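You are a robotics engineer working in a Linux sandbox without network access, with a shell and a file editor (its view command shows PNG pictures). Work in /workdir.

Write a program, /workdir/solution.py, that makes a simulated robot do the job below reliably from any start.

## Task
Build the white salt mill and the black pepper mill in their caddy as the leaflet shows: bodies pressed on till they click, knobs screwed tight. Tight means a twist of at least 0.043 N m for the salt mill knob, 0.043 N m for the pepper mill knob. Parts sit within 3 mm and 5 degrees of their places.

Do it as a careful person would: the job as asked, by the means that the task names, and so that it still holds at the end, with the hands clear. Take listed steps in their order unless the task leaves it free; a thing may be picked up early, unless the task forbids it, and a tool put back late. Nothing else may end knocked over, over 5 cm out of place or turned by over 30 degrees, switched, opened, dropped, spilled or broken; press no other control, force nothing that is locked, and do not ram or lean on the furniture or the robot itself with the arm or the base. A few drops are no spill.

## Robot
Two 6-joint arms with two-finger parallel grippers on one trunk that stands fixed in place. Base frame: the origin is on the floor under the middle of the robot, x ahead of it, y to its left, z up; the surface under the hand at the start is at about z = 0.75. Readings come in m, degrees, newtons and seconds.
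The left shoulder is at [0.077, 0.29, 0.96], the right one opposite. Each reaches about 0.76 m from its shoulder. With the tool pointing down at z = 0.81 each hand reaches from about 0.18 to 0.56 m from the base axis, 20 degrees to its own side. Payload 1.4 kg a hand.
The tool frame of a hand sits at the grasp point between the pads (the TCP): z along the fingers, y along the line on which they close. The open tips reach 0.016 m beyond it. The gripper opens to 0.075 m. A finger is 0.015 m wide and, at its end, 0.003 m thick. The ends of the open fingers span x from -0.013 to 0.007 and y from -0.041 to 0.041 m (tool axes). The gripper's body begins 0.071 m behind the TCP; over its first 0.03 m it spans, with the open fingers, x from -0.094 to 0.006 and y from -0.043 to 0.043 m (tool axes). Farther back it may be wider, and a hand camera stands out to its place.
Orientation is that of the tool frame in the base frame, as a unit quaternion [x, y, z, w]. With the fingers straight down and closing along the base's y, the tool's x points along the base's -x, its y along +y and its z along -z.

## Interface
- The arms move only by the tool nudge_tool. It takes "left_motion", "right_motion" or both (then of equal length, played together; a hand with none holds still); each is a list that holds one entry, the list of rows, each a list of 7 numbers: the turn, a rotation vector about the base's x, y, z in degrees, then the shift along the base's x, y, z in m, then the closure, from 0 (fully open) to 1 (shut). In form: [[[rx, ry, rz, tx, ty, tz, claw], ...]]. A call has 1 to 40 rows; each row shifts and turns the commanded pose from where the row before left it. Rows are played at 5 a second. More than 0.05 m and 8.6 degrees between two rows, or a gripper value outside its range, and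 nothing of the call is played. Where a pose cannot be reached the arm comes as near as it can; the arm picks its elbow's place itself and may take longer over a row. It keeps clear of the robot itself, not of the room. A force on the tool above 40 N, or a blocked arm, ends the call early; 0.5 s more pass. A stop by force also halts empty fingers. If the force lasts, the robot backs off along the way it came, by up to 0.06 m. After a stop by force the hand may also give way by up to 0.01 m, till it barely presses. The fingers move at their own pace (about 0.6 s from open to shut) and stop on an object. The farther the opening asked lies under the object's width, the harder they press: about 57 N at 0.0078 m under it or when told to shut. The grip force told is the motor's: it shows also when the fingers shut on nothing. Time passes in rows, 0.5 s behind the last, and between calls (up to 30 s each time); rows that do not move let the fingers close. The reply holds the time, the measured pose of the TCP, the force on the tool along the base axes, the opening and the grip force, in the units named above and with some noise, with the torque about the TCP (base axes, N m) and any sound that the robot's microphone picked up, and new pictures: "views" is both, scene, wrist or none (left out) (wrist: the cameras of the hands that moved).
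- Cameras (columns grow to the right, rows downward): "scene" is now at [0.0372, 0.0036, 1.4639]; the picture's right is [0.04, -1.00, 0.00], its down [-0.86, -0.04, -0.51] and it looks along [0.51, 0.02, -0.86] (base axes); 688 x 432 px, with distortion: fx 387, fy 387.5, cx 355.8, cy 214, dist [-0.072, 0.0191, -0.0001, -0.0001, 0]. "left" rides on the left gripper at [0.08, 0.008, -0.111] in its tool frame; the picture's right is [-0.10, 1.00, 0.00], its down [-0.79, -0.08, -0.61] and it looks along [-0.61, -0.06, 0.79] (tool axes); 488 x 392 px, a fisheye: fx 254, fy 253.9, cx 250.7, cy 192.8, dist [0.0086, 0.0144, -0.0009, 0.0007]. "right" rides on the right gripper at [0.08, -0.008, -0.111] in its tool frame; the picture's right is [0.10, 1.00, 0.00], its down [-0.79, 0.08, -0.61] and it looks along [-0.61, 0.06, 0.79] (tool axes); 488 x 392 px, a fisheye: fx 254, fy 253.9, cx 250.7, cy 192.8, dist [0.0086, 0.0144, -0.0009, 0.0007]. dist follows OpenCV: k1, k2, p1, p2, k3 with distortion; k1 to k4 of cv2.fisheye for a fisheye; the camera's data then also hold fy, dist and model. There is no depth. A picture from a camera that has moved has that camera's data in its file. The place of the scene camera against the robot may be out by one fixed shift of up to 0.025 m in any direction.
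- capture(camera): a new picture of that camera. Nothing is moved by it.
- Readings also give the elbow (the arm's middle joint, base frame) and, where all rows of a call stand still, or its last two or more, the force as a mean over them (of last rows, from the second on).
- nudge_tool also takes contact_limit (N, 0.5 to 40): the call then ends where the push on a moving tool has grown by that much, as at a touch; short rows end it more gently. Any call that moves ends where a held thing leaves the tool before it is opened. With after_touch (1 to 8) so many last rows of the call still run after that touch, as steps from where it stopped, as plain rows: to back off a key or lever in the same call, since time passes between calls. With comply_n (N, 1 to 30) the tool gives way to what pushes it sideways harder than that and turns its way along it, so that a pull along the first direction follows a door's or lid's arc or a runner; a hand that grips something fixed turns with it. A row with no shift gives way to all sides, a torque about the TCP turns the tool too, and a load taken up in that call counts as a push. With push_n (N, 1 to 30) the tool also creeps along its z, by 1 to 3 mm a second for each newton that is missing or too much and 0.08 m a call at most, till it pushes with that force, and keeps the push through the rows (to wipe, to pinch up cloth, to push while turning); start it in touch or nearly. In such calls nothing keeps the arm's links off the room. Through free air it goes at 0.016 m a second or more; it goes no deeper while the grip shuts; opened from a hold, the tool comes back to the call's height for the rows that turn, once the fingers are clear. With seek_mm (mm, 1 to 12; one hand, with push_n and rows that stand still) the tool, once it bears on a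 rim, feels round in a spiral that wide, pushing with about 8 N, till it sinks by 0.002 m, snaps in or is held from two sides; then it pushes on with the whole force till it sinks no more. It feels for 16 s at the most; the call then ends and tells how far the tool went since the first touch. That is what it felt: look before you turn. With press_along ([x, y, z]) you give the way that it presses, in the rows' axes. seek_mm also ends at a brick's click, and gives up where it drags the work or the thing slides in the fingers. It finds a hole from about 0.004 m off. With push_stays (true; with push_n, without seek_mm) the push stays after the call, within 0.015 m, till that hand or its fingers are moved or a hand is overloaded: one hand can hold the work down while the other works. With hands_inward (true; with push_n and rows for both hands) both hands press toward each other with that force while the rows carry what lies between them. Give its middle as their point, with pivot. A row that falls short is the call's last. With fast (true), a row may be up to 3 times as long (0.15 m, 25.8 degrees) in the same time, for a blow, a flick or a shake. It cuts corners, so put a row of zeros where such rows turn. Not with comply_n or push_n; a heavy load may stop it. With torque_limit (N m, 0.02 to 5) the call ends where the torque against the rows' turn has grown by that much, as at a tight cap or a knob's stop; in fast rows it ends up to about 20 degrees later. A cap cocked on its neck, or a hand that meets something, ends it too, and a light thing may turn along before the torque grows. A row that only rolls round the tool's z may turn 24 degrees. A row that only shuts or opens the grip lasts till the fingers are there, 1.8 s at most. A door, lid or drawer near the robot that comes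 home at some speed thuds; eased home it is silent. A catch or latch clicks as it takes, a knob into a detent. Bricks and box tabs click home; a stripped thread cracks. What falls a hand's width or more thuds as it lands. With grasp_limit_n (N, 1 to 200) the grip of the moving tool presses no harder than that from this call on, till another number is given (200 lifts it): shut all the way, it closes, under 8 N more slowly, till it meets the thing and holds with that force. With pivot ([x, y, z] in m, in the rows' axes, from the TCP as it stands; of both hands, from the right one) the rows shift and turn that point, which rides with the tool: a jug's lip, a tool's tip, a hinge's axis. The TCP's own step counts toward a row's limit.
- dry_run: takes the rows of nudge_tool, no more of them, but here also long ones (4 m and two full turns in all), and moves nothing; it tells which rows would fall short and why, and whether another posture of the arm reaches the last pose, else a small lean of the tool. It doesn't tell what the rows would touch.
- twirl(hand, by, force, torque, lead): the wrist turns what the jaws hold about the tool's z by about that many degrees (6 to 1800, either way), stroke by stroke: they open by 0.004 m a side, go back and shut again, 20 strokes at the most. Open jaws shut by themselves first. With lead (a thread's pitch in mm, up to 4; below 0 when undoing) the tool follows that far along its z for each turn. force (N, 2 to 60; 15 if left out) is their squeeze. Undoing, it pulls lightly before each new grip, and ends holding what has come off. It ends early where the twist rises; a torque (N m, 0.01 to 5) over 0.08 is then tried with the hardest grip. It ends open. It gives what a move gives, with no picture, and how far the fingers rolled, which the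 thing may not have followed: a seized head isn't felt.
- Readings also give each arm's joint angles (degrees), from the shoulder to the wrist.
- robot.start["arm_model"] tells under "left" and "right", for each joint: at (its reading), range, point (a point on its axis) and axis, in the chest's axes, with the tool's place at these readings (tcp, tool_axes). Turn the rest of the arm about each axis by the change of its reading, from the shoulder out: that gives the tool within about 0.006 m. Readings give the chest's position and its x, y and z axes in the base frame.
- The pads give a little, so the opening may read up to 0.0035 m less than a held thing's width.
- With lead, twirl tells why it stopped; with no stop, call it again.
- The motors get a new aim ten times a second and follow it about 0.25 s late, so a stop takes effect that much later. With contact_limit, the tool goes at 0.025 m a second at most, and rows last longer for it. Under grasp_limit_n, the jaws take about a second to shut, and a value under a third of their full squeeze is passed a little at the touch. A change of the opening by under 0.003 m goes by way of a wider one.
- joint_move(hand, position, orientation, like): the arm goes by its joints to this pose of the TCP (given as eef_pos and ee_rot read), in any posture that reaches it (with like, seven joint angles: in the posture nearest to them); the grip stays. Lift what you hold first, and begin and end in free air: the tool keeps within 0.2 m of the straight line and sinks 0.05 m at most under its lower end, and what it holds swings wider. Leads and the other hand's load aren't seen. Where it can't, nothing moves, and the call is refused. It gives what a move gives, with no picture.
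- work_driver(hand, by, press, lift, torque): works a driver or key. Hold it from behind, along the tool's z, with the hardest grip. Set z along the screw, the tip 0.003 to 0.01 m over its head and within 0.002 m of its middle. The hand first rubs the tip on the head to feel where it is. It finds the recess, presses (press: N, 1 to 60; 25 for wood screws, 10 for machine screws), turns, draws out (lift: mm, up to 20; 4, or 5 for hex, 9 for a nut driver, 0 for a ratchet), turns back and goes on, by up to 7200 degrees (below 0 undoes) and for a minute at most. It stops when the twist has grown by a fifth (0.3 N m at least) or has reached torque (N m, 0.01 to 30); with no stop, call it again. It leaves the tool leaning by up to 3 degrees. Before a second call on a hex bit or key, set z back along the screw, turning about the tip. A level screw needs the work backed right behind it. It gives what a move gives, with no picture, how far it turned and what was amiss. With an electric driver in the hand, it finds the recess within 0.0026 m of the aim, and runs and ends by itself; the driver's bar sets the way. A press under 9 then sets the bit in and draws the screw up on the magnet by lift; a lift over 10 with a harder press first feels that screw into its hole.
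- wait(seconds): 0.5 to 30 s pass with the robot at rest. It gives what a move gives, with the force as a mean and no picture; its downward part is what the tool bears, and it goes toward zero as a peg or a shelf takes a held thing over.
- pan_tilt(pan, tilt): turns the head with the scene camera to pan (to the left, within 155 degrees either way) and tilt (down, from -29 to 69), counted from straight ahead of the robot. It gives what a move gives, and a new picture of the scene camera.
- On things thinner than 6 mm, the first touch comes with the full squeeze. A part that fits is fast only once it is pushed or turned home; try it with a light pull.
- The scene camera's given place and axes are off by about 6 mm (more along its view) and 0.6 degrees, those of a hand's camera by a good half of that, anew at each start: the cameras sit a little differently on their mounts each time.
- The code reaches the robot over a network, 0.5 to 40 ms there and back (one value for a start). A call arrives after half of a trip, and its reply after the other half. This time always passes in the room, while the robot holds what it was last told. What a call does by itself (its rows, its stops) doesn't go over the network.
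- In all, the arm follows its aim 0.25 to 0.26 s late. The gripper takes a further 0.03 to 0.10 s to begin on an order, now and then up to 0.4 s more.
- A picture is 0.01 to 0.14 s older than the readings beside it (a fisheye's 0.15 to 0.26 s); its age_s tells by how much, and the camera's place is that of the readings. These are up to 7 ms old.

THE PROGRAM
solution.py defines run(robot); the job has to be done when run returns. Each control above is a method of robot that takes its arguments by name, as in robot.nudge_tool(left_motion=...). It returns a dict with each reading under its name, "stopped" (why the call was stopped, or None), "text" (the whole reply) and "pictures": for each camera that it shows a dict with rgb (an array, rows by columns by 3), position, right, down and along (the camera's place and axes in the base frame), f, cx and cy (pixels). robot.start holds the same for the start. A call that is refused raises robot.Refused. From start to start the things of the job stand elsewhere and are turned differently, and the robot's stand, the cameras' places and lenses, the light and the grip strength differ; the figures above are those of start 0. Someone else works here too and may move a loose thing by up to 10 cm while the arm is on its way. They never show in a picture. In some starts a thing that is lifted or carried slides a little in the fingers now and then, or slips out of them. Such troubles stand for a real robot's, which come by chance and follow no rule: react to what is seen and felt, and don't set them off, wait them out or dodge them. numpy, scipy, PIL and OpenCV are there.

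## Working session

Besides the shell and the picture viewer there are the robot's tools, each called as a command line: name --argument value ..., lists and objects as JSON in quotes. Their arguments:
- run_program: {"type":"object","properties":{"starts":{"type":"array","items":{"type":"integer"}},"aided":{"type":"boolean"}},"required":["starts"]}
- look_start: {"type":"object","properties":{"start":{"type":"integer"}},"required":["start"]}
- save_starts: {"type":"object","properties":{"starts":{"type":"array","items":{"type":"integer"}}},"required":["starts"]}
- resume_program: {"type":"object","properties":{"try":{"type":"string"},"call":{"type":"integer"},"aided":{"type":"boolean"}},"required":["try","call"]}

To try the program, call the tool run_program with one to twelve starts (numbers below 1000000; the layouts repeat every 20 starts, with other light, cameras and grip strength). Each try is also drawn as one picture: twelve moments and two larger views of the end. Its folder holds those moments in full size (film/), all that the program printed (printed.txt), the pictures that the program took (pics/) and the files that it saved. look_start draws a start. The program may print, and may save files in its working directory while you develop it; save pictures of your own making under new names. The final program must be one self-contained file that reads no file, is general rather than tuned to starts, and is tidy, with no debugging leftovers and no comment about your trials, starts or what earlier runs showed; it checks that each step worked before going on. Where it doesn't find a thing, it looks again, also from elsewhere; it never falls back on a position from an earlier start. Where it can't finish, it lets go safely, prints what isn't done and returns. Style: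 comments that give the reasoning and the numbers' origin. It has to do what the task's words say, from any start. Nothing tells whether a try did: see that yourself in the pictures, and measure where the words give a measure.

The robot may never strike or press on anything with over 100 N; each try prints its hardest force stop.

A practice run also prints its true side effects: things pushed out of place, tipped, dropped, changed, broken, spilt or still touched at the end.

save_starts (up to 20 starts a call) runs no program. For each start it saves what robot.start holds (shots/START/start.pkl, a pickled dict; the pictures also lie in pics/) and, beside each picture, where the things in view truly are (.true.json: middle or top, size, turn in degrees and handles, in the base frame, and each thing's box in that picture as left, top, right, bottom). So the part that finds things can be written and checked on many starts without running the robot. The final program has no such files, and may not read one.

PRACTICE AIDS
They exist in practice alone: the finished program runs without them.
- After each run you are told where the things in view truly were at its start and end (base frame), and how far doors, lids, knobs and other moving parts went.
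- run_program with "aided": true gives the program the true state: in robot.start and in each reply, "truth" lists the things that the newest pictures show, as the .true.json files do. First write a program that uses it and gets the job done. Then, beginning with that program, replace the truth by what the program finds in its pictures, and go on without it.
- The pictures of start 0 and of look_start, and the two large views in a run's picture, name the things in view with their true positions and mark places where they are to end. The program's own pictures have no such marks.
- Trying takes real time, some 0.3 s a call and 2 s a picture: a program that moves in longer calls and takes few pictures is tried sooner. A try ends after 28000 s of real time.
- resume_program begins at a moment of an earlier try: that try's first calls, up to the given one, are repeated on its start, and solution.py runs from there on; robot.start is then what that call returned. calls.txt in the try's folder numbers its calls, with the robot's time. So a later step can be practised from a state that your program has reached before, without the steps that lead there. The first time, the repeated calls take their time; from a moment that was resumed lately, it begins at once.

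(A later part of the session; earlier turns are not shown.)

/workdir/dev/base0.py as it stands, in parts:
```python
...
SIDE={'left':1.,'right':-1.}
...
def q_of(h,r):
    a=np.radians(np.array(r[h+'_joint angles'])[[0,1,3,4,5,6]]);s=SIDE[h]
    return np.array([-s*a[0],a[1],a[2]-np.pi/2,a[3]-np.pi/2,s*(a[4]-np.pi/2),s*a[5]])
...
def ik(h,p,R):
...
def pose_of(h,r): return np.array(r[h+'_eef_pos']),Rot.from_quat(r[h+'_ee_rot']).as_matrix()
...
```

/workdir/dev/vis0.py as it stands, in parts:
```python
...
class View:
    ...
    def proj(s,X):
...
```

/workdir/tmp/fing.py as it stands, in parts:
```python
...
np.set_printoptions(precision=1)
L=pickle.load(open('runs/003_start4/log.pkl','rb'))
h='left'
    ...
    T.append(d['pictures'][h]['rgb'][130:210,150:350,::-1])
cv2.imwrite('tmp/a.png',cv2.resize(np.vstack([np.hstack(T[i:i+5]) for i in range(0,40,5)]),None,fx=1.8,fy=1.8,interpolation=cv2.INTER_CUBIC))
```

View /workdir/tmp/lay.png

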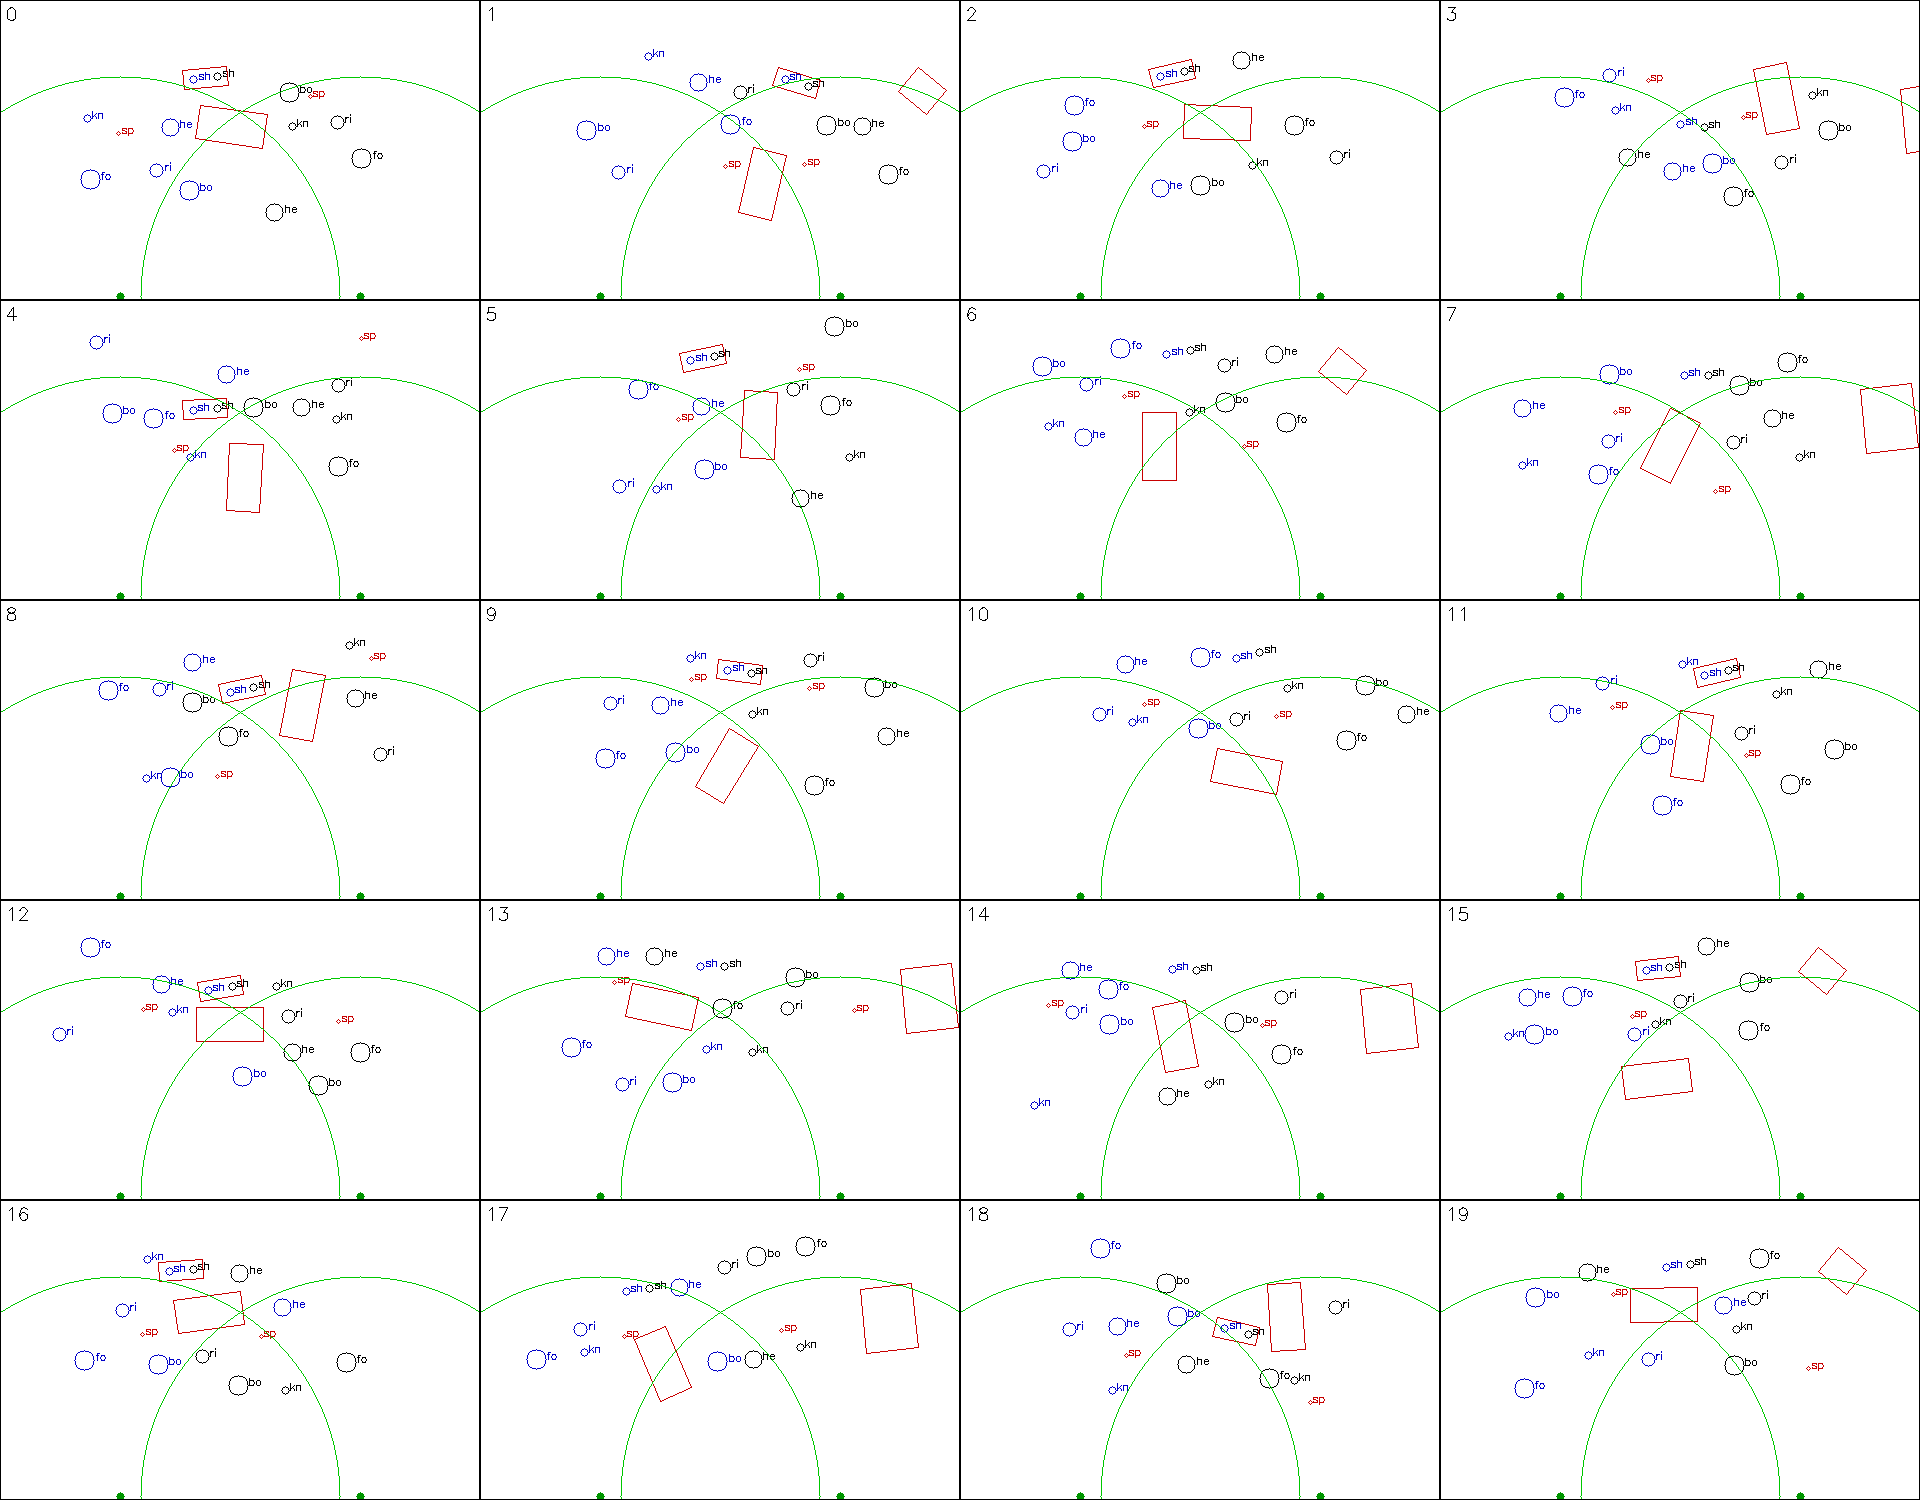

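```bash
cd /workdir && cat > tmp/a2.py <<'E'
import sys;sys.path.insert(0,'dev')
from base0 import *
from vis0 import *
np.set_printoptions(precision=2,linewidth=220)
for st in (4,12):
  L=pickle.load(open(f'runs/003_start{st}/log.pkl','rb'))
  for hh,p,R,r in L:
    if hh!='left': continue
    qc=ik(hh,p,R);qr=q_of(hh,r);P,Rr=pose_of(hh,r);qe=ik(hh,P,Rr)
    s=''
    if hh in r.get('pictures',{}):
        v=View(r['pictures'][hh]);s=str((v.p-P)@Rr*1000)+str(np.degrees(Rot.from_matrix(Rr.T@v.R).as_rotvec()))
    print(r['time'],np.degrees(qe-qc),np.degrees(qe-qr),(P-p)*1000,s)
E
python3 tmp/a2.py
```

```text
3.9 [-0.72  0.39  0.03 -0.62  0.67  0.52] [-0.08  0.08 -0.06 -0.01  0.07 -0.03] [ 3.   1.  -2.2] 
12.6 [ 0.15 -0.95  0.89  0.1  -0.53  0.45] [ 0.06  0.01 -0.08  0.01 -0.1  -0.1 ] [-2.99  3.4   1.63] [  80.21    7.74 -111.16][-28.3  -31.26  91.82]
14.5 [-0.1  -1.31  1.48 -1.03 -0.64 -0.53] [ 0.05  0.09 -0.13  0.01 -0.05  0.03] [-2.21 -1.44  2.03] [  80.49    7.63 -111.33][-28.39 -31.27  91.88]
16.9 [-0.49  0.83  0.07  0.22  0.38 -0.13] [ 0.   -0.03  0.08 -0.06  0.03  0.07] [-0.85 -2.26 -5.15] [  80.65    7.81 -111.2 ][-28.49 -31.29  91.82]
18.3 [ 0.27  0.61 -0.29  0.5  -0.87 -0.67] [-0.01 -0.04 -0.    0.   -0.08 -0.12] [-0.69  0.14 -4.22] [  80.74    7.79 -111.25][-28.39 -31.2   91.78]
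19.2 [-0.16 -0.93 -0.23 -0.53 -0.6  -0.34] [-0.04  0.03 -0.05 -0.03 -0.01  0.02] [ 2.39 -3.01  4.79] 
20.6 [0.32 0.67 0.67 0.33 0.5  0.02] [ 0.05 -0.08  0.06 -0.07 -0.01 -0.03] [-3.09  4.44 -5.62] [  80.68    7.77 -111.23][-28.43 -31.34  91.81]
21.6 [0.29 0.66 1.05 0.33 0.57 0.28] [ 0.01  0.02  0.03 -0.07 -0.04 -0.06] [-4.23  5.16 -7.66] 
23.0 [-0.28 -0.88  0.03 -0.71 -0.47 -0.21] [ 0.04 -0.03  0.01 -0.01 -0.08  0.04] [ 1.81 -3.66  4.18] [  80.82    7.91 -111.21][-28.39 -31.23  91.83]
25.5 [-0.32 -1.06  1.11  0.34  0.72 -0.72] [ 0.01  0.02 -0.08 -0.01  0.05 -0.03] [-4.95  1.46  2.46] [  80.78    7.89 -111.45][-28.51 -31.36  91.82]
27.7 [ 0.12  0.73 -0.12  0.13 -0.56 -0.61] [-0.02  0.02  0.04 -0.1  -0.01 -0.03] [ 0.03 -0.39 -4.25] [  80.5     7.98 -111.56][-28.45 -31.33  91.81]
29.4 [ 0.37  0.78 -0.47 -0.9  -0.85 -0.79] [ 0.03  0.09 -0.05  0.06 -0.1  -0.05] [ 5.36 -2.87 -1.04] [  80.42    7.82 -111.24][-28.57 -31.37  91.81]
32.2 [-0.25 -0.8   0.83 -0.74 -0.24 -0.36] [ 0.04  0.02  0.   -0.05  0.   -0.04] [-0.27 -2.1   1.29] [  80.39    8.11 -111.35][-28.46 -31.47  91.74]
34.6 [ 0.32  0.97 -0.59 -0.63 -0.1  -0.78] [ 0.03  0.02 -0.03 -0.    0.04 -0.01] [ 5.43  0.29 -3.31] [  80.6     8.23 -111.42][-28.44 -31.47  91.8 ]
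37.1 [ 0.35 -0.2  -0.59  0.23 -0.46 -0.55] [ 0.02  0.12 -0.19  0.12 -0.09 -0.01] [1.91 0.6  4.21] [  80.59    8.27 -111.44][-28.57 -31.46  91.83]
40.3 [ 0.06  0.44 -0.2   0.45 -0.56 -0.73] [-0.02  0.01 -0.01 -0.01  0.04  0.01] [-1.67 -0.52 -1.05] [  80.13    8.01 -111.4 ][-28.4  -31.47  91.74]
42.1 [-0.13 -0.32  0.27 -0.48  0.63 -0.21] [-0.04  0.06 -0.05  0.04  0.01 -0.03] [ 0.5   1.4  -0.16] [  80.41    8.57 -111.3 ][-28.48 -31.49  91.77]
42.8 [-0.33 -0.23 -0.9  -0.15 -0.25 -0.36] [ 0.05  0.05 -0.03  0.08  0.04  0.02] [ 4.68 -1.38  4.36] 
44.0 [0.12 1.03 0.47 0.64 0.66 0.41] [-0.1  -0.08  0.05 -0.03  0.14  0.09] [-4.5   1.9  -6.26] [  79.88    8.21 -111.3 ][-28.32 -31.44  91.81]
45.0 [0.2  0.71 0.66 0.69 0.62 0.29] [-0.01  0.09  0.04  0.02  0.01 -0.03] [-5.09  2.46 -6.41] 
46.4 [-0.04 -0.42 -0.51 -0.43 -0.64 -0.28] [ 0.04  0.06 -0.04 -0.01  0.05 -0.  ] [ 3.9  -1.6   4.14] [  80.27    8.33 -111.4 ][-28.37 -31.5   91.8 ]
48.9 [-0.15 -0.5  -0.6   1.13  0.79 -0.76] [ 0.    0.05 -0.02 -0.01  0.03 -0.1 ] [-2.11  0.39  3.07] [  80.3     7.78 -111.45][-28.4  -31.45  91.76]
51.5 [ 0.15 -0.81  0.77  0.71 -0.47 -0.42] [ 0.    0.03 -0.07  0.07 -0.02 -0.05] [-5.66  1.66  2.05] [  80.56    8.36 -111.29][-28.46 -31.5   91.73]
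53.9 [ 0.32 -0.76 -0.02  0.03 -0.72 -0.74] [ 0.07 -0.15  0.27 -0.19  0.05 -0.11] [0.25 0.68 7.31] [  80.67    7.73 -111.31][-28.5  -31.38  91.75]
55.4 [-0.    0.05 -1.15  1.53  0.56 -0.26] [ 0.01  0.17 -0.17  0.21 -0.01 -0.11] [-1.18  2.12  3.43] [  80.24    8.1  -111.21][-28.38 -31.48  91.75]
59.0 [-0.22  0.52 -0.32  0.78 -0.64  0.41] [ 0.05 -0.06  0.14 -0.09 -0.01  0.02] [-2.9 -2.8 -1.6] 
59.8 [-0.2   0.52 -0.33  0.8  -0.64  0.39] [ 0.06 -0.07  0.13 -0.07 -0.01  0.01] [-2.9 -2.7 -1.5] 
60.5 [-0.48  0.37 -0.68  0.64 -0.33  0.13] [-0.06 -0.06  0.03  0.02  0.06 -0.11] [-0.82 -3.92  0.83] 
61.2 [-0.52  0.11 -0.26  0.36 -0.22 -0.02] [ 0.05 -0.08  0.1  -0.01 -0.09 -0.11] [-1.4  -3.53  0.51] 
62.2 [-0.43 -0.03  0.28  0.18 -0.29 -0.15] [-0.01  0.03 -0.01  0.06 -0.01  0.12] [-2.85 -2.63 -0.94] 
62.9 [-0.33 -0.34  0.08 -0.07 -0.56 -0.39] [-0.07  0.08 -0.06  0.06  0.07  0.03] [-0.87 -3.22  1.56] 
63.7 [-0.38 -0.51 -0.14 -0.02 -0.41 -0.4 ] [-0.07  0.05 -0.03 -0.04  0.07  0.06] [ 0.05 -3.29  3.42] 
64.4 [-0.25 -0.9  -0.06 -0.44 -0.55 -0.34] [ 0.02 -0.08  0.1  -0.11 -0.02 -0.03] [ 1.7  -3.36  5.15] 
65.2 [-0.32 -0.72 -0.28 -0.36 -0.22 -0.33] [-0.    0.04 -0.07  0.02 -0.04  0.04] [ 2.48 -3.01  5.03] 
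65.9 [-0.36 -0.79 -0.23 -0.5  -0.44 -0.31] [ 0.01  0.02 -0.07  0.03 -0.01  0.  ] [ 2.69 -3.95  5.07] 
66.8 [-0.32 -0.54  0.06 -0.3  -0.18 -0.09] [-0.01  0.02 -0.03 -0.02 -0.   -0.02] [ 0.58 -2.61  2.63] 
67.6 [ 0.07 -0.3   0.25  0.01 -0.06  0.15] [-0.06  0.02 -0.09  0.03 -0.02  0.06] [-1.    0.44  0.65] 
68.3 [ 0.16 -0.12  0.54  0.17  0.21  0.2 ] [-0.02 -0.05  0.05 -0.05 -0.01 -0.13] [-2.75  2.21 -1.48] 
69.1 [0.36 0.23 0.47 0.52 0.37 0.39] [ 0.02  0.04 -0.07  0.14 -0.    0.11] [-3.57  3.98 -3.04] 
69.8 [0.51 0.37 0.68 0.54 0.43 0.4 ] [ 0.03 -0.07 -0.01  0.02  0.02 -0.03] [-4.35  5.37 -4.74] 
70.6 [0.34 0.67 0.7  0.52 0.76 0.37] [ 0.    0.08 -0.04  0.05  0.09 -0.02] [-4.4   5.37 -6.59] 
71.3 [0.36 0.81 0.74 0.56 0.64 0.51] [-0.02  0.07 -0.05  0.04 -0.08 -0.03] [-4.82  5.18 -7.67] 
72.0 [0.41 0.36 0.66 0.27 0.51 0.03] [-0.03 -0.03  0.02  0.    0.04 -0.05] [-3.   5.  -4.9] 
72.8 [0.28 0.48 0.5  0.48 0.77 0.3 ] [-0.    0.04 -0.09  0.06  0.05 -0.04] [-3.15  4.83 -4.96] 
73.5 [0.35 0.49 0.67 0.28 0.56 0.41] [ 0.02 -0.09  0.13 -0.1  -0.01 -0.08] [-3.05  4.57 -5.87] 
74.3 [0.24 0.78 0.75 0.51 0.61 0.47] [-0.05 -0.05  0.06 -0.01 -0.    0.03] [-4.53  4.42 -8.01] 
75.2 [0.32 0.73 0.64 0.44 0.54 0.43] [-0.02 -0.06  0.1  -0.03 -0.03 -0.05] [-3.56  4.48 -7.3 ] 
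76.0 [0.26 0.86 0.41 0.68 0.53 0.31] [-0.02  0.02 -0.08  0.06  0.01 -0.02] [-3.56  4.24 -7.12] 
76.7 [-0.01  0.67  0.82  0.5   0.84  0.62] [-0.05 -0.11  0.08 -0.07  0.17  0.03] [-4.82  3.51 -7.98] 
77.5 [0.24 0.58 0.64 0.4  0.64 0.54] [-0.05  0.05 -0.05 -0.02  0.02  0.01] [-3.24  4.19 -6.68] 
78.2 [0.32 0.56 0.9  0.26 0.5  0.41] [-0.01 -0.02  0.16 -0.11  0.03  0.02] [-3.62  4.58 -7.82] 
78.9 [0.09 0.32 0.63 0.04 0.36 0.13] [ 0.   -0.11  0.14 -0.08  0.04 -0.01] [-2.24  2.29 -4.98] 
79.7 [-0.03  0.13  0.21 -0.07  0.22 -0.02] [-0.07  0.05 -0.03 -0.05  0.05  0.09] [-0.42  0.61 -1.78] 
80.6 [-0.1  -0.08 -0.09  0.02 -0.11 -0.33] [ 0.02 -0.02 -0.08  0.1   0.07  0.03] [ 0.04 -0.76  0.88] 
81.4 [-0.35 -0.23 -0.43 -0.1  -0.24 -0.35] [-0.09  0.08 -0.17  0.13 -0.01  0.07] [ 1.34 -3.22  3.4 ] 
82.1 [-0.27 -0.51 -0.42 -0.2  -0.34 -0.48] [-0.05  0.06 -0.1   0.17  0.04  0.08] [ 1.87 -2.98  4.99] 
82.9 [-0.29 -0.73 -0.28 -0.39 -0.41 -0.28] [ 0.07 -0.01 -0.01 -0.06 -0.07  0.04] [ 1.95 -3.53  5.63] 
83.6 [-0.34 -0.74 -0.3  -0.37 -0.43 -0.4 ] [-0.02  0.03 -0.09  0.11  0.05  0.06] [ 1.95 -3.77  5.74] 
84.3 [-0.29 -0.61 -0.32 -0.26 -0.48 -0.38] [ 0.08  0.11 -0.06  0.07 -0.05 -0.06] [ 1.7 -3.5  5. ] 
85.1 [-0.14 -0.78 -0.14 -0.44 -0.73 -0.55] [-0.03 -0.01 -0.03  0.04 -0.05  0.02] [ 1.78 -3.22  5.13] 
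85.8 [-0.11 -0.53 -0.29 -0.51 -0.51 -0.43] [ 0.06 -0.02  0.07 -0.08 -0.08 -0.01] [ 3.   -2.73  4.31] 
99.8 [-0.89  0.6   0.02 -0.82  0.67  0.68] [ 0.06 -0.01  0.03 -0.01 -0.03 -0.06] [ 4.3  1.2 -3.2] 
2.0 [-0.4  -0.1   0.34 -0.39  0.56 -0.42] [-0.05  0.09 -0.06  0.12 -0.04  0.03] [ 0.   0.3 -1.1] 
12.0 [ 0.19 -0.77  0.59  0.47 -0.53  0.55] [-0.   -0.01  0.02 -0.02 -0.01  0.1 ] [-2.99  3.9   1.63] [  80.6     8.15 -111.29][-28.51 -31.31  91.81]
13.9 [-0.08 -1.02  1.27 -1.37 -0.5  -0.8 ] [ 0.07 -0.02  0.06 -0.03 -0.01 -0.03] [-0.11 -2.44  1.23] [  80.18    8.09 -111.25][-28.45 -31.31  91.76]
16.3 [-0.31  0.77 -0.12  0.35  0.64 -0.48] [-0.02  0.   -0.1   0.06 -0.01  0.02] [-0.15 -0.46 -3.55] [  80.39    7.69 -111.17][-28.53 -31.33  91.76]
17.6 [ 0.24  0.93 -0.43  0.64 -0.41 -0.56] [-0.04  0.08 -0.15  0.15 -0.03  0.1 ] [-0.29  0.84 -4.62] [  80.2     7.74 -110.85][-28.57 -31.36  91.75]
18.5 [-0.27 -0.69 -0.64 -0.57 -0.56 -0.62] [ 0.06  0.06 -0.06  0.03  0.03  0.03] [ 4.39 -4.21  4.99] 
19.9 [0.31 1.02 0.05 1.   0.42 0.3 ] [ 0.03 -0.03 -0.06  0.1  -0.09  0.06] [-3.19  4.14 -5.22] [  80.01    8.1  -111.13][-28.5  -31.27  91.75]
20.8 [0.38 0.69 0.38 0.5  0.34 0.07] [ 0.01 -0.06 -0.03  0.   -0.07 -0.07] [-2.33  4.56 -5.36] 
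22.1 [-0.28 -0.68 -0.5  -0.43 -0.47 -0.39] [-0.06  0.07 -0.11  0.17  0.12  0.06] [ 3.01 -4.06  5.18] [  80.3     7.85 -111.04][-28.6  -31.41  91.72]
24.7 [-0.4  -0.55  0.16  0.92  0.57 -0.48] [ 0.03 -0.08  0.18 -0.13  0.    0.1 ] [-4.35  0.06  2.96] [  80.38    7.82 -111.02][-28.44 -31.42  91.74]
26.8 [ 0.37  0.68 -0.53  0.73 -0.76 -0.68] [ 0.03 -0.03  0.13 -0.1  -0.01  0.  ] [-0.07  1.01 -2.35] [  79.93    7.93 -111.3 ][-28.43 -31.36  91.74]
28.6 [ 0.27  0.81 -0.56 -0.65 -0.46 -0.51] [ 0.03  0.02 -0.05  0.12 -0.01 -0.06] [ 4.96 -2.27 -0.94] [  80.17    7.34 -110.85][-28.58 -31.44  91.71]
31.3 [-0.4  -0.27 -0.13 -0.1  -0.38 -0.53] [-0.02  0.05 -0.07  0.09  0.07 -0.01] [ 1.33 -3.2   2.29] [  80.66    7.78 -110.98][-28.44 -31.44  91.63]
33.6 [ 0.21  1.11 -0.82 -0.64 -0.39 -0.42] [ 0.02 -0.04  0.04 -0.02 -0.04 -0.05] [ 5.83 -1.81 -3.11] [  80.28    7.48 -111.03][-28.44 -31.32  91.66]
36.2 [ 0.17 -0.88  0.6  -0.78 -0.46 -0.63] [ 0.04 -0.05  0.2  -0.18 -0.09 -0.1 ] [ 1.11 -0.6   4.31] [  80.35    7.48 -111.38][-28.5  -31.3   91.68]
39.3 [-0.26  1.01 -0.88  0.87 -0.57 -0.63] [ 0.06 -0.12  0.   -0.09 -0.07  0.01] [-0.87 -2.42 -0.35] [  80.4     7.56 -111.07][-28.47 -31.31  91.75]
41.0 [-0.22 -0.54  0.64 -0.58  0.47 -0.37] [-0.03 -0.05  0.01 -0.06 -0.04  0.01] [-0.8   0.5  -0.76] [  80.18    7.75 -111.14][-28.39 -31.33  91.74]
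41.8 [-0.44 -0.49 -0.74 -0.57 -0.27 -0.64] [-0.06 -0.1   0.13 -0.05  0.02 -0.06] [ 5.58 -1.68  4.56] 
42.9 [0.07 0.79 0.19 0.95 0.75 0.29] [ 0.06  0.08 -0.03 -0.02  0.04 -0.03] [-4.7   2.   -4.06] [  80.59    7.95 -111.16][-28.39 -31.37  91.73]
43.9 [0.04 0.96 0.2  1.05 0.69 0.35] [ 0.02 -0.05 -0.03 -0.02 -0.03 -0.07] [-4.59  1.86 -5.51] 
45.2 [-0.37 -0.21 -0.85 -0.32 -0.38 -0.47] [ 0.02 -0.02  0.03  0.01  0.01 -0.09] [ 4.7  -2.2   4.54] [  80.33    7.65 -111.1 ][-28.38 -31.33  91.66]
47.7 [-0.41 -0.24 -1.01  1.28  0.69 -0.6 ] [ 0.05 -0.09 -0.03  0.04  0.03  0.06] [-0.61 -0.31  3.77] [  80.71    7.75 -111.04][-28.34 -31.33  91.77]
50.2 [ 0.14 -0.59  0.57  0.53 -0.55 -0.21] [-0.   -0.04  0.03 -0.01  0.01  0.07] [-4.16  0.96  1.85] [  80.55    7.82 -111.29][-28.32 -31.36  91.81]
52.6 [ 0.18 -0.83  0.26 -0.55 -0.55 -0.36] [-0.06  0.08 -0.05  0.03  0.02 -0.03] [ 0.95 -0.72  6.51] [  80.55    7.77 -111.27][-28.32 -31.35  91.72]
54.1 [-0.14  0.04 -1.02  1.14  0.65 -0.59] [-0.03 -0.05  0.06 -0.08  0.08 -0.04] [-1.18  1.02  2.93] [  80.68    7.63 -111.43][-28.36 -31.27  91.7 ]
57.7 [-0.13  0.87 -0.58  0.81 -0.67  0.32] [ 0.04 -0.02 -0.02  0.04 -0.04 -0.06] [-1.8 -2.6 -2.5] 
58.4 [-0.13  0.87 -0.58  0.81 -0.67  0.32] [ 0.04 -0.02 -0.02  0.04 -0.04 -0.06] [-1.8 -2.6 -2.5] 
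59.2 [-0.25  0.61 -0.63  0.46 -0.36  0.13] [-0.04  0.07 -0.02  0.04  0.12 -0.  ] [-0.02 -2.82 -0.77] 
59.9 [-0.39  0.31 -0.28  0.07 -0.22 -0.15] [-0.02 -0.07  0.08 -0.1   0.11 -0.04] [ 0.1  -3.03 -0.59] 
60.8 [-0.26  0.13 -0.53 -0.1  -0.29 -0.32] [ 0.06 -0.01 -0.01 -0.03 -0.   -0.06] [ 2.15 -2.83  1.46] 
61.5 [-0.33 -0.18 -0.5  -0.28 -0.22 -0.3 ] [-0.07 -0.07  0.06 -0.06  0.11  0.02] [ 2.83 -3.32  3.06] 
62.2 [-0.28 -0.28 -0.52 -0.32 -0.34 -0.28] [ 0.03  0.09 -0.11  0.06  0.05  0.08] [ 3.15 -3.39  3.62] 
62.9 [-0.37 -0.5  -0.57 -0.28 -0.22 -0.58] [-0.    0.01 -0.11  0.05  0.01 -0.07] [ 3.3  -3.36  5.05] 
63.8 [-0.17 -0.62 -0.22 -0.54 -0.35 -0.47] [ 0.05 -0.06  0.09 -0.07 -0.07 -0.01] [ 3.08 -2.51  4.13] 
64.6 [-0.26 -0.67 -0.52 -0.44 -0.33 -0.55] [ 0.01  0.04 -0.06  0.08  0.    0.07] [ 3.99 -3.15  5.57] 
65.3 [-0.09 -0.39 -0.31 -0.08 -0.2  -0.2 ] [ 0.03 -0.02 -0.1   0.09 -0.02  0.07] [ 1.68 -1.41  3.33] 
66.0 [ 0.02 -0.22  0.08 -0.12  0.09 -0.05] [-0.02 -0.11  0.05 -0.09  0.12  0.07] [0.3  0.34 0.85] 
66.7 [0.29 0.02 0.3  0.14 0.1  0.08] [ 0.   -0.02  0.01 -0.08 -0.01  0.05] [-1.45  2.41 -1.28] 
67.5 [0.21 0.31 0.5  0.42 0.48 0.31] [-0.02  0.03  0.06 -0.05  0.01  0.02] [-3.47  3.48 -3.64] 
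68.2 [0.26 0.6  0.32 0.68 0.56 0.3 ] [-0.03  0.07 -0.07  0.06 -0.06 -0.04] [-3.65  4.07 -4.54] 
68.9 [0.26 0.76 0.47 0.64 0.66 0.56] [-0.07  0.08 -0.07  0.06 -0.    0.08] [-4.1   4.37 -6.19] 
69.6 [0.34 0.81 0.53 0.77 0.62 0.3 ] [-0.04  0.07 -0.06  0.04 -0.09  0.06] [-4.72  5.18 -6.77] 
70.3 [0.26 0.71 0.4  0.56 0.73 0.53] [-0.08 -0.08  0.17 -0.11  0.07  0.04] [-3.3  4.4 -5.8] 
71.0 [0.28 0.82 0.41 0.68 0.7  0.33] [-0.01 -0.11  0.12 -0.04 -0.02 -0.01] [-3.75  4.73 -6.56] 
71.8 [0.3  0.98 0.42 0.77 0.69 0.47] [-0.04 -0.01 -0.02 -0.01  0.02 -0.12] [-4.05  4.87 -7.57] 
72.5 [0.37 1.02 0.42 0.84 0.56 0.34] [ 0.09 -0.02 -0.07  0.01 -0.06 -0.09] [-4.23  5.12 -7.91] 
73.2 [0.16 1.06 0.3  0.95 0.81 0.22] [-0.07 -0.03 -0.04  0.08  0.04 -0.07] [-4.26  4.68 -7.8 ] 
73.9 [0.19 1.08 0.35 0.88 0.72 0.37] [ 0.    0.14 -0.14  0.16  0.1   0.04] [-4.16  4.44 -8.22] 
74.7 [0.38 0.79 0.43 0.5  0.57 0.35] [ 0.04 -0.   -0.01  0.03  0.   -0.03] [-2.62  4.81 -6.88] 
75.4 [0.41 0.79 0.48 0.71 0.66 0.37] [ 0.02 -0.05 -0.01 -0.02 -0.06 -0.07] [-3.44  5.59 -7.28] 
76.1 [0.37 0.9  0.34 0.76 0.68 0.35] [ 0.03 -0.08  0.1  -0.02  0.01  0.07] [-3.02  5.28 -7.42] 
76.8 [0.06 0.65 0.14 0.36 0.57 0.14] [-0.02 -0.08  0.15 -0.06  0.06  0.01] [-1.34  2.49 -4.78] 
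77.5 [ 0.07  0.46 -0.27  0.2   0.16 -0.23] [ 0.03 -0.03 -0.11  0.03 -0.01 -0.01] [ 0.68  0.91 -1.58] 
78.3 [-0.1   0.27 -0.41  0.02 -0.   -0.35] [ 0.02  0.03 -0.1   0.09 -0.02  0.02] [ 1.54 -0.86  0.28] 
79.0 [-0.28  0.01 -0.26 -0.26 -0.16 -0.31] [-0.02  0.02 -0.   -0.04 -0.03 -0.1 ] [ 1.54 -2.62  1.2 ] 
79.7 [-0.26 -0.26 -0.39 -0.35 -0.23 -0.39] [-0.04  0.01  0.02  0.02 -0.05 -0.12] [ 2.47 -2.88  3.39] 
80.4 [-0.23 -0.44 -0.56 -0.5  -0.42 -0.46] [ 0.04  0.07 -0.09  0.02  0.02  0.06] [ 3.75 -3.53  5.23] 
81.2 [-0.3  -0.59 -0.38 -0.32 -0.47 -0.55] [ 0.02 -0.13  0.13 -0.14  0.02 -0.09] [ 2.15 -3.57  5.24] 
81.9 [-0.43 -0.55 -0.31 -0.29 -0.22 -0.25] [ 0.03 -0.04 -0.05  0.03  0.01  0.06] [ 1.7 -3.8  4.6] 
82.7 [-0.21 -0.78 -0.23 -0.54 -0.46 -0.51] [ 0.   -0.02  0.08 -0.06  0.02 -0.04] [ 2.68 -3.12  5.53] 
83.4 [-0.26 -0.71 -0.49 -0.57 -0.31 -0.41] [ 0.    0.1  -0.13  0.06 -0.08  0.01] [ 4.   -3.43  6.21] 
97.3 [-0.23  0.89 -0.76 -0.49  0.46  0.03] [ 0.01 -0.02 -0.05  0.02 -0.04 -0.01] [ 3.3  4.5 -1.3] 
```

```bash
cd /workdir && cat tmp/fing.py; cat > tmp/f2.py <<'E'
import sys;sys.path.insert(0,'dev')
from base0 import *
from vis0 import *
L=pickle.load(open('runs/003_start4/log.pkl','rb'))
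out=[]
for h in SIDE:
    I=np.array([r['pictures'][h]['rgb'] for hh,p,R,r in L if hh==h and h in r.get('pictures',{})]).astype(float)
    m=(np.percentile(I,60,axis=0)/255)**.6*255
    im=cv2.resize(m[130:392,60:440,::-1].astype(np.uint8),None,fx=4,fy=4,interpolation=cv2.INTER_CUBIC)
    for x in range(60,440,20): cv2.putText(im,str(x),((x-60)*4,12),0,.4,(0,255,0));im[15:25,(x-60)*4+2]=(0,255,0)
    for y in range(140,392,20): cv2.putText(im,str(y),(0,(y-130)*4+6),0,.4,(0,255,0));im[(y-130)*4+2,28:38]=(0,255,0)
    out.append(im)
cv2.imwrite('tmp/a.png',np.vstack(out))
E
python3 tmp/f2.py
```

```text
import sys;sys.path.insert(0,'dev')
from base0 import *
from vis0 import *
np.set_printoptions(precision=1)
L=pickle.load(open('runs/003_start4/log.pkl','rb'))
h='left'
r=[r for hh,p,R,r in L if hh==h and h in r.get('pictures',{})][0]
v=View(r['pictures'][h]);P,R=pose_of(h,r);v.p=R.T@(v.p-P);v.R=R.T@v.R
def bp(uv,y):
    d=v.rays(np.array(uv)/3-1/3);return (v.p+d*((y-v.p[1])/d[:,1])[:,None])*1000
print(bp([(541,499),(548,503),(558,540),(561,700),(568,945),(403,795),(383,843),(470,640)],-.0375))
print(bp([(948,464),(941,468),(938,510),(962,710),(977,842),(1112,822)],.0375))
T=[]
for h in SIDE:
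  for s in range(20):
    d=pickle.load(open(f'shots/{s}/start.pkl','rb'));v=View(d['pictures'][h]);P,R=pose_of(h,d)
    if s<8: print(h,s,R.T@(v.p-P)*1000,np.degrees(Rot.from_matrix(R.T@v.R).as_euler('xyz')),d[h+'_grip_width'],d['pictures'][h]['cx'],d['pictures'][h]['f'])
    T.append(d['pictures'][h]['rgb'][130:210,150:350,::-1])
cv2.imwrite('tmp/a.png',cv2.resize(np.vstack([np.hstack(T[i:i+5]) for i in range(0,40,5)]),None,fx=1.8,fy=1.8,interpolation=cv2.INTER_CUBIC))
```

View /workdir/tmp/a.png

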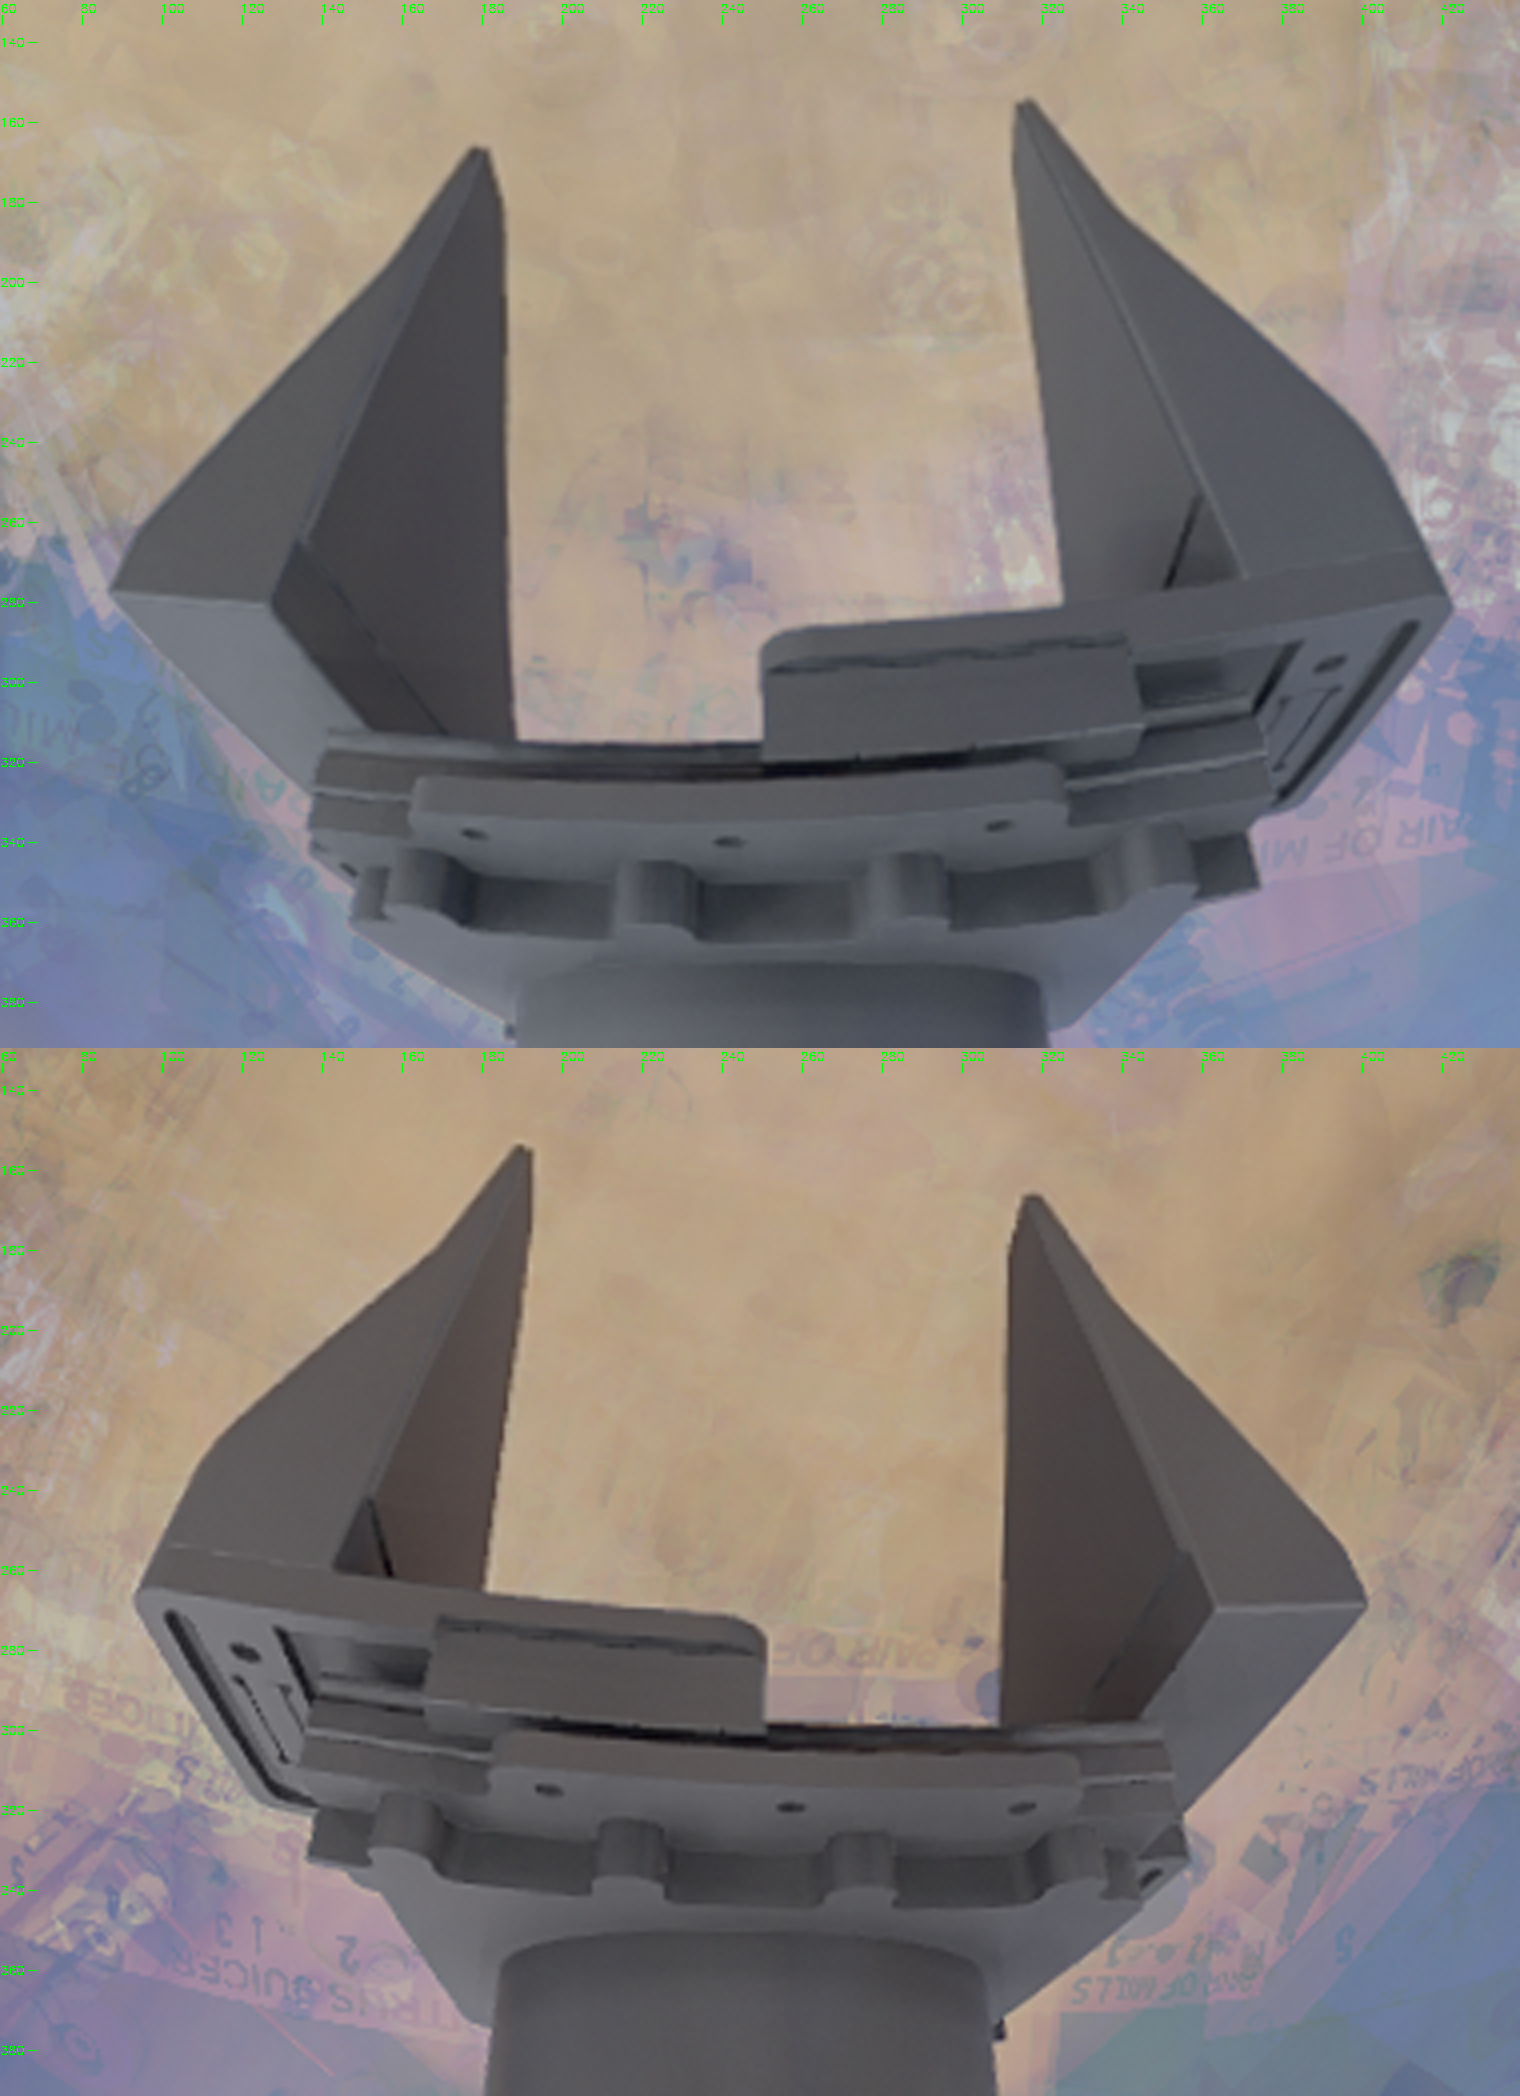

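```bash
cd /workdir && cat > tmp/f3.py <<'E'
import sys;sys.path.insert(0,'dev')
from base0 import *
from vis0 import *
from scipy.optimize import least_squares
np.set_printoptions(precision=2,linewidth=220)
# nominal camera
for h in SIDE:
    A=[]
    for s in range(20):
        d=pickle.load(open(f'shots/{s}/start.pkl','rb'));v=View(d['pictures'][h]);P,R=pose_of(h,d)
        A.append(np.r_[R.T@(v.p-P)*1000,np.degrees(Rot.from_matrix(R.T@v.R).as_euler('ZYX'))])
    print(h,np.mean(A,0),np.std(A,0))
L=pickle.load(open('runs/003_start4/log.pkl','rb'))
clicks={'left':({-1:[(188,314),(185.3,182),(181,166.3),(177.5,166.3),(155,197),(95,260),(87,277)],1:[(325,280),(312.3,168),(313.5,154.5),(317,154.3),(339,182),(403,241),(417,266)]}),
 'right':({-1:[(180,265),(192,168),(192,154.5),(188.5,153.5),(168,180),(111,231),(97,253)],1:[(309.5,298),(311.3,181),(316,166),(319.5,166),(338,193),(396,256),(401,268)]})}
for h in SIDE:
    r=[r for hh,p,R,r in L if hh==h and h in r.get('pictures',{})][0]
    v=View(r['pictures'][h]);P,R=pose_of(h,r);v.p=R.T@(v.p-P);v.R=R.T@v.R
    for i in range(7):
        def f(x): return np.concatenate([v.proj([x[0],s*(.0375+x[1]),x[2]])[0]-clicks[h][s][i] for s in(-1,1)])
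        o=least_squares(f,[0,0,0]);print(h,i,o.x*1000,o.fun)
E
python3 tmp/f3.py
```

```text
left [  80.45    7.93 -111.24   95.6     0.    -37.74] [0.21 0.2  0.19 0.06 0.06 0.06]
right [  80.17   -7.97 -111.32   84.41    0.    -37.74] [0.69 1.02 0.23 0.07 0.05 0.07]
left 0 [-24.65  -5.09 -54.22] [  0.25 -13.65   1.62  13.1 ]
left 1 [ 16.08  -7.43 -13.56] [-0.17 -1.79  0.12  1.74]
left 2 [ 23.37  -6.94 -12.38] [-0.02 -0.2   0.01  0.2 ]
left 3 [ 23.82  -5.47 -13.  ] [ 0.  0. -0. -0.]
left 4 [ 25.55  -2.47 -37.56] [-0.02 -0.25  0.02  0.24]
left 5 [ 29.65   6.52 -71.91] [ 0.02 -0.51  0.07  0.46]
left 6 [ 25.4   10.33 -76.89] [-0.31  3.27 -0.58 -2.89]
right 0 [-13.78  -8.97 -53.59] [ -1.43  12.69  -0.04 -13.18]
right 1 [ 20.51 -11.49 -21.9 ] [-0.12  1.68  0.16 -1.72]
right 2 [ 29.88 -12.52 -25.62] [-0.03  0.52  0.06 -0.53]
right 3 [ 30.33 -11.18 -25.93] [-0.04  0.71  0.08 -0.73]
right 4 [ 27.72  -6.5  -40.44] [ 0.01 -0.09 -0.01  0.09]
right 5 [ 35.32  -1.13 -74.92] [-0.54  3.9  -0.09 -4.34]
right 6 [ 27.01   5.85 -74.8 ] [ 0.13 -0.79  0.05  0.87]
```

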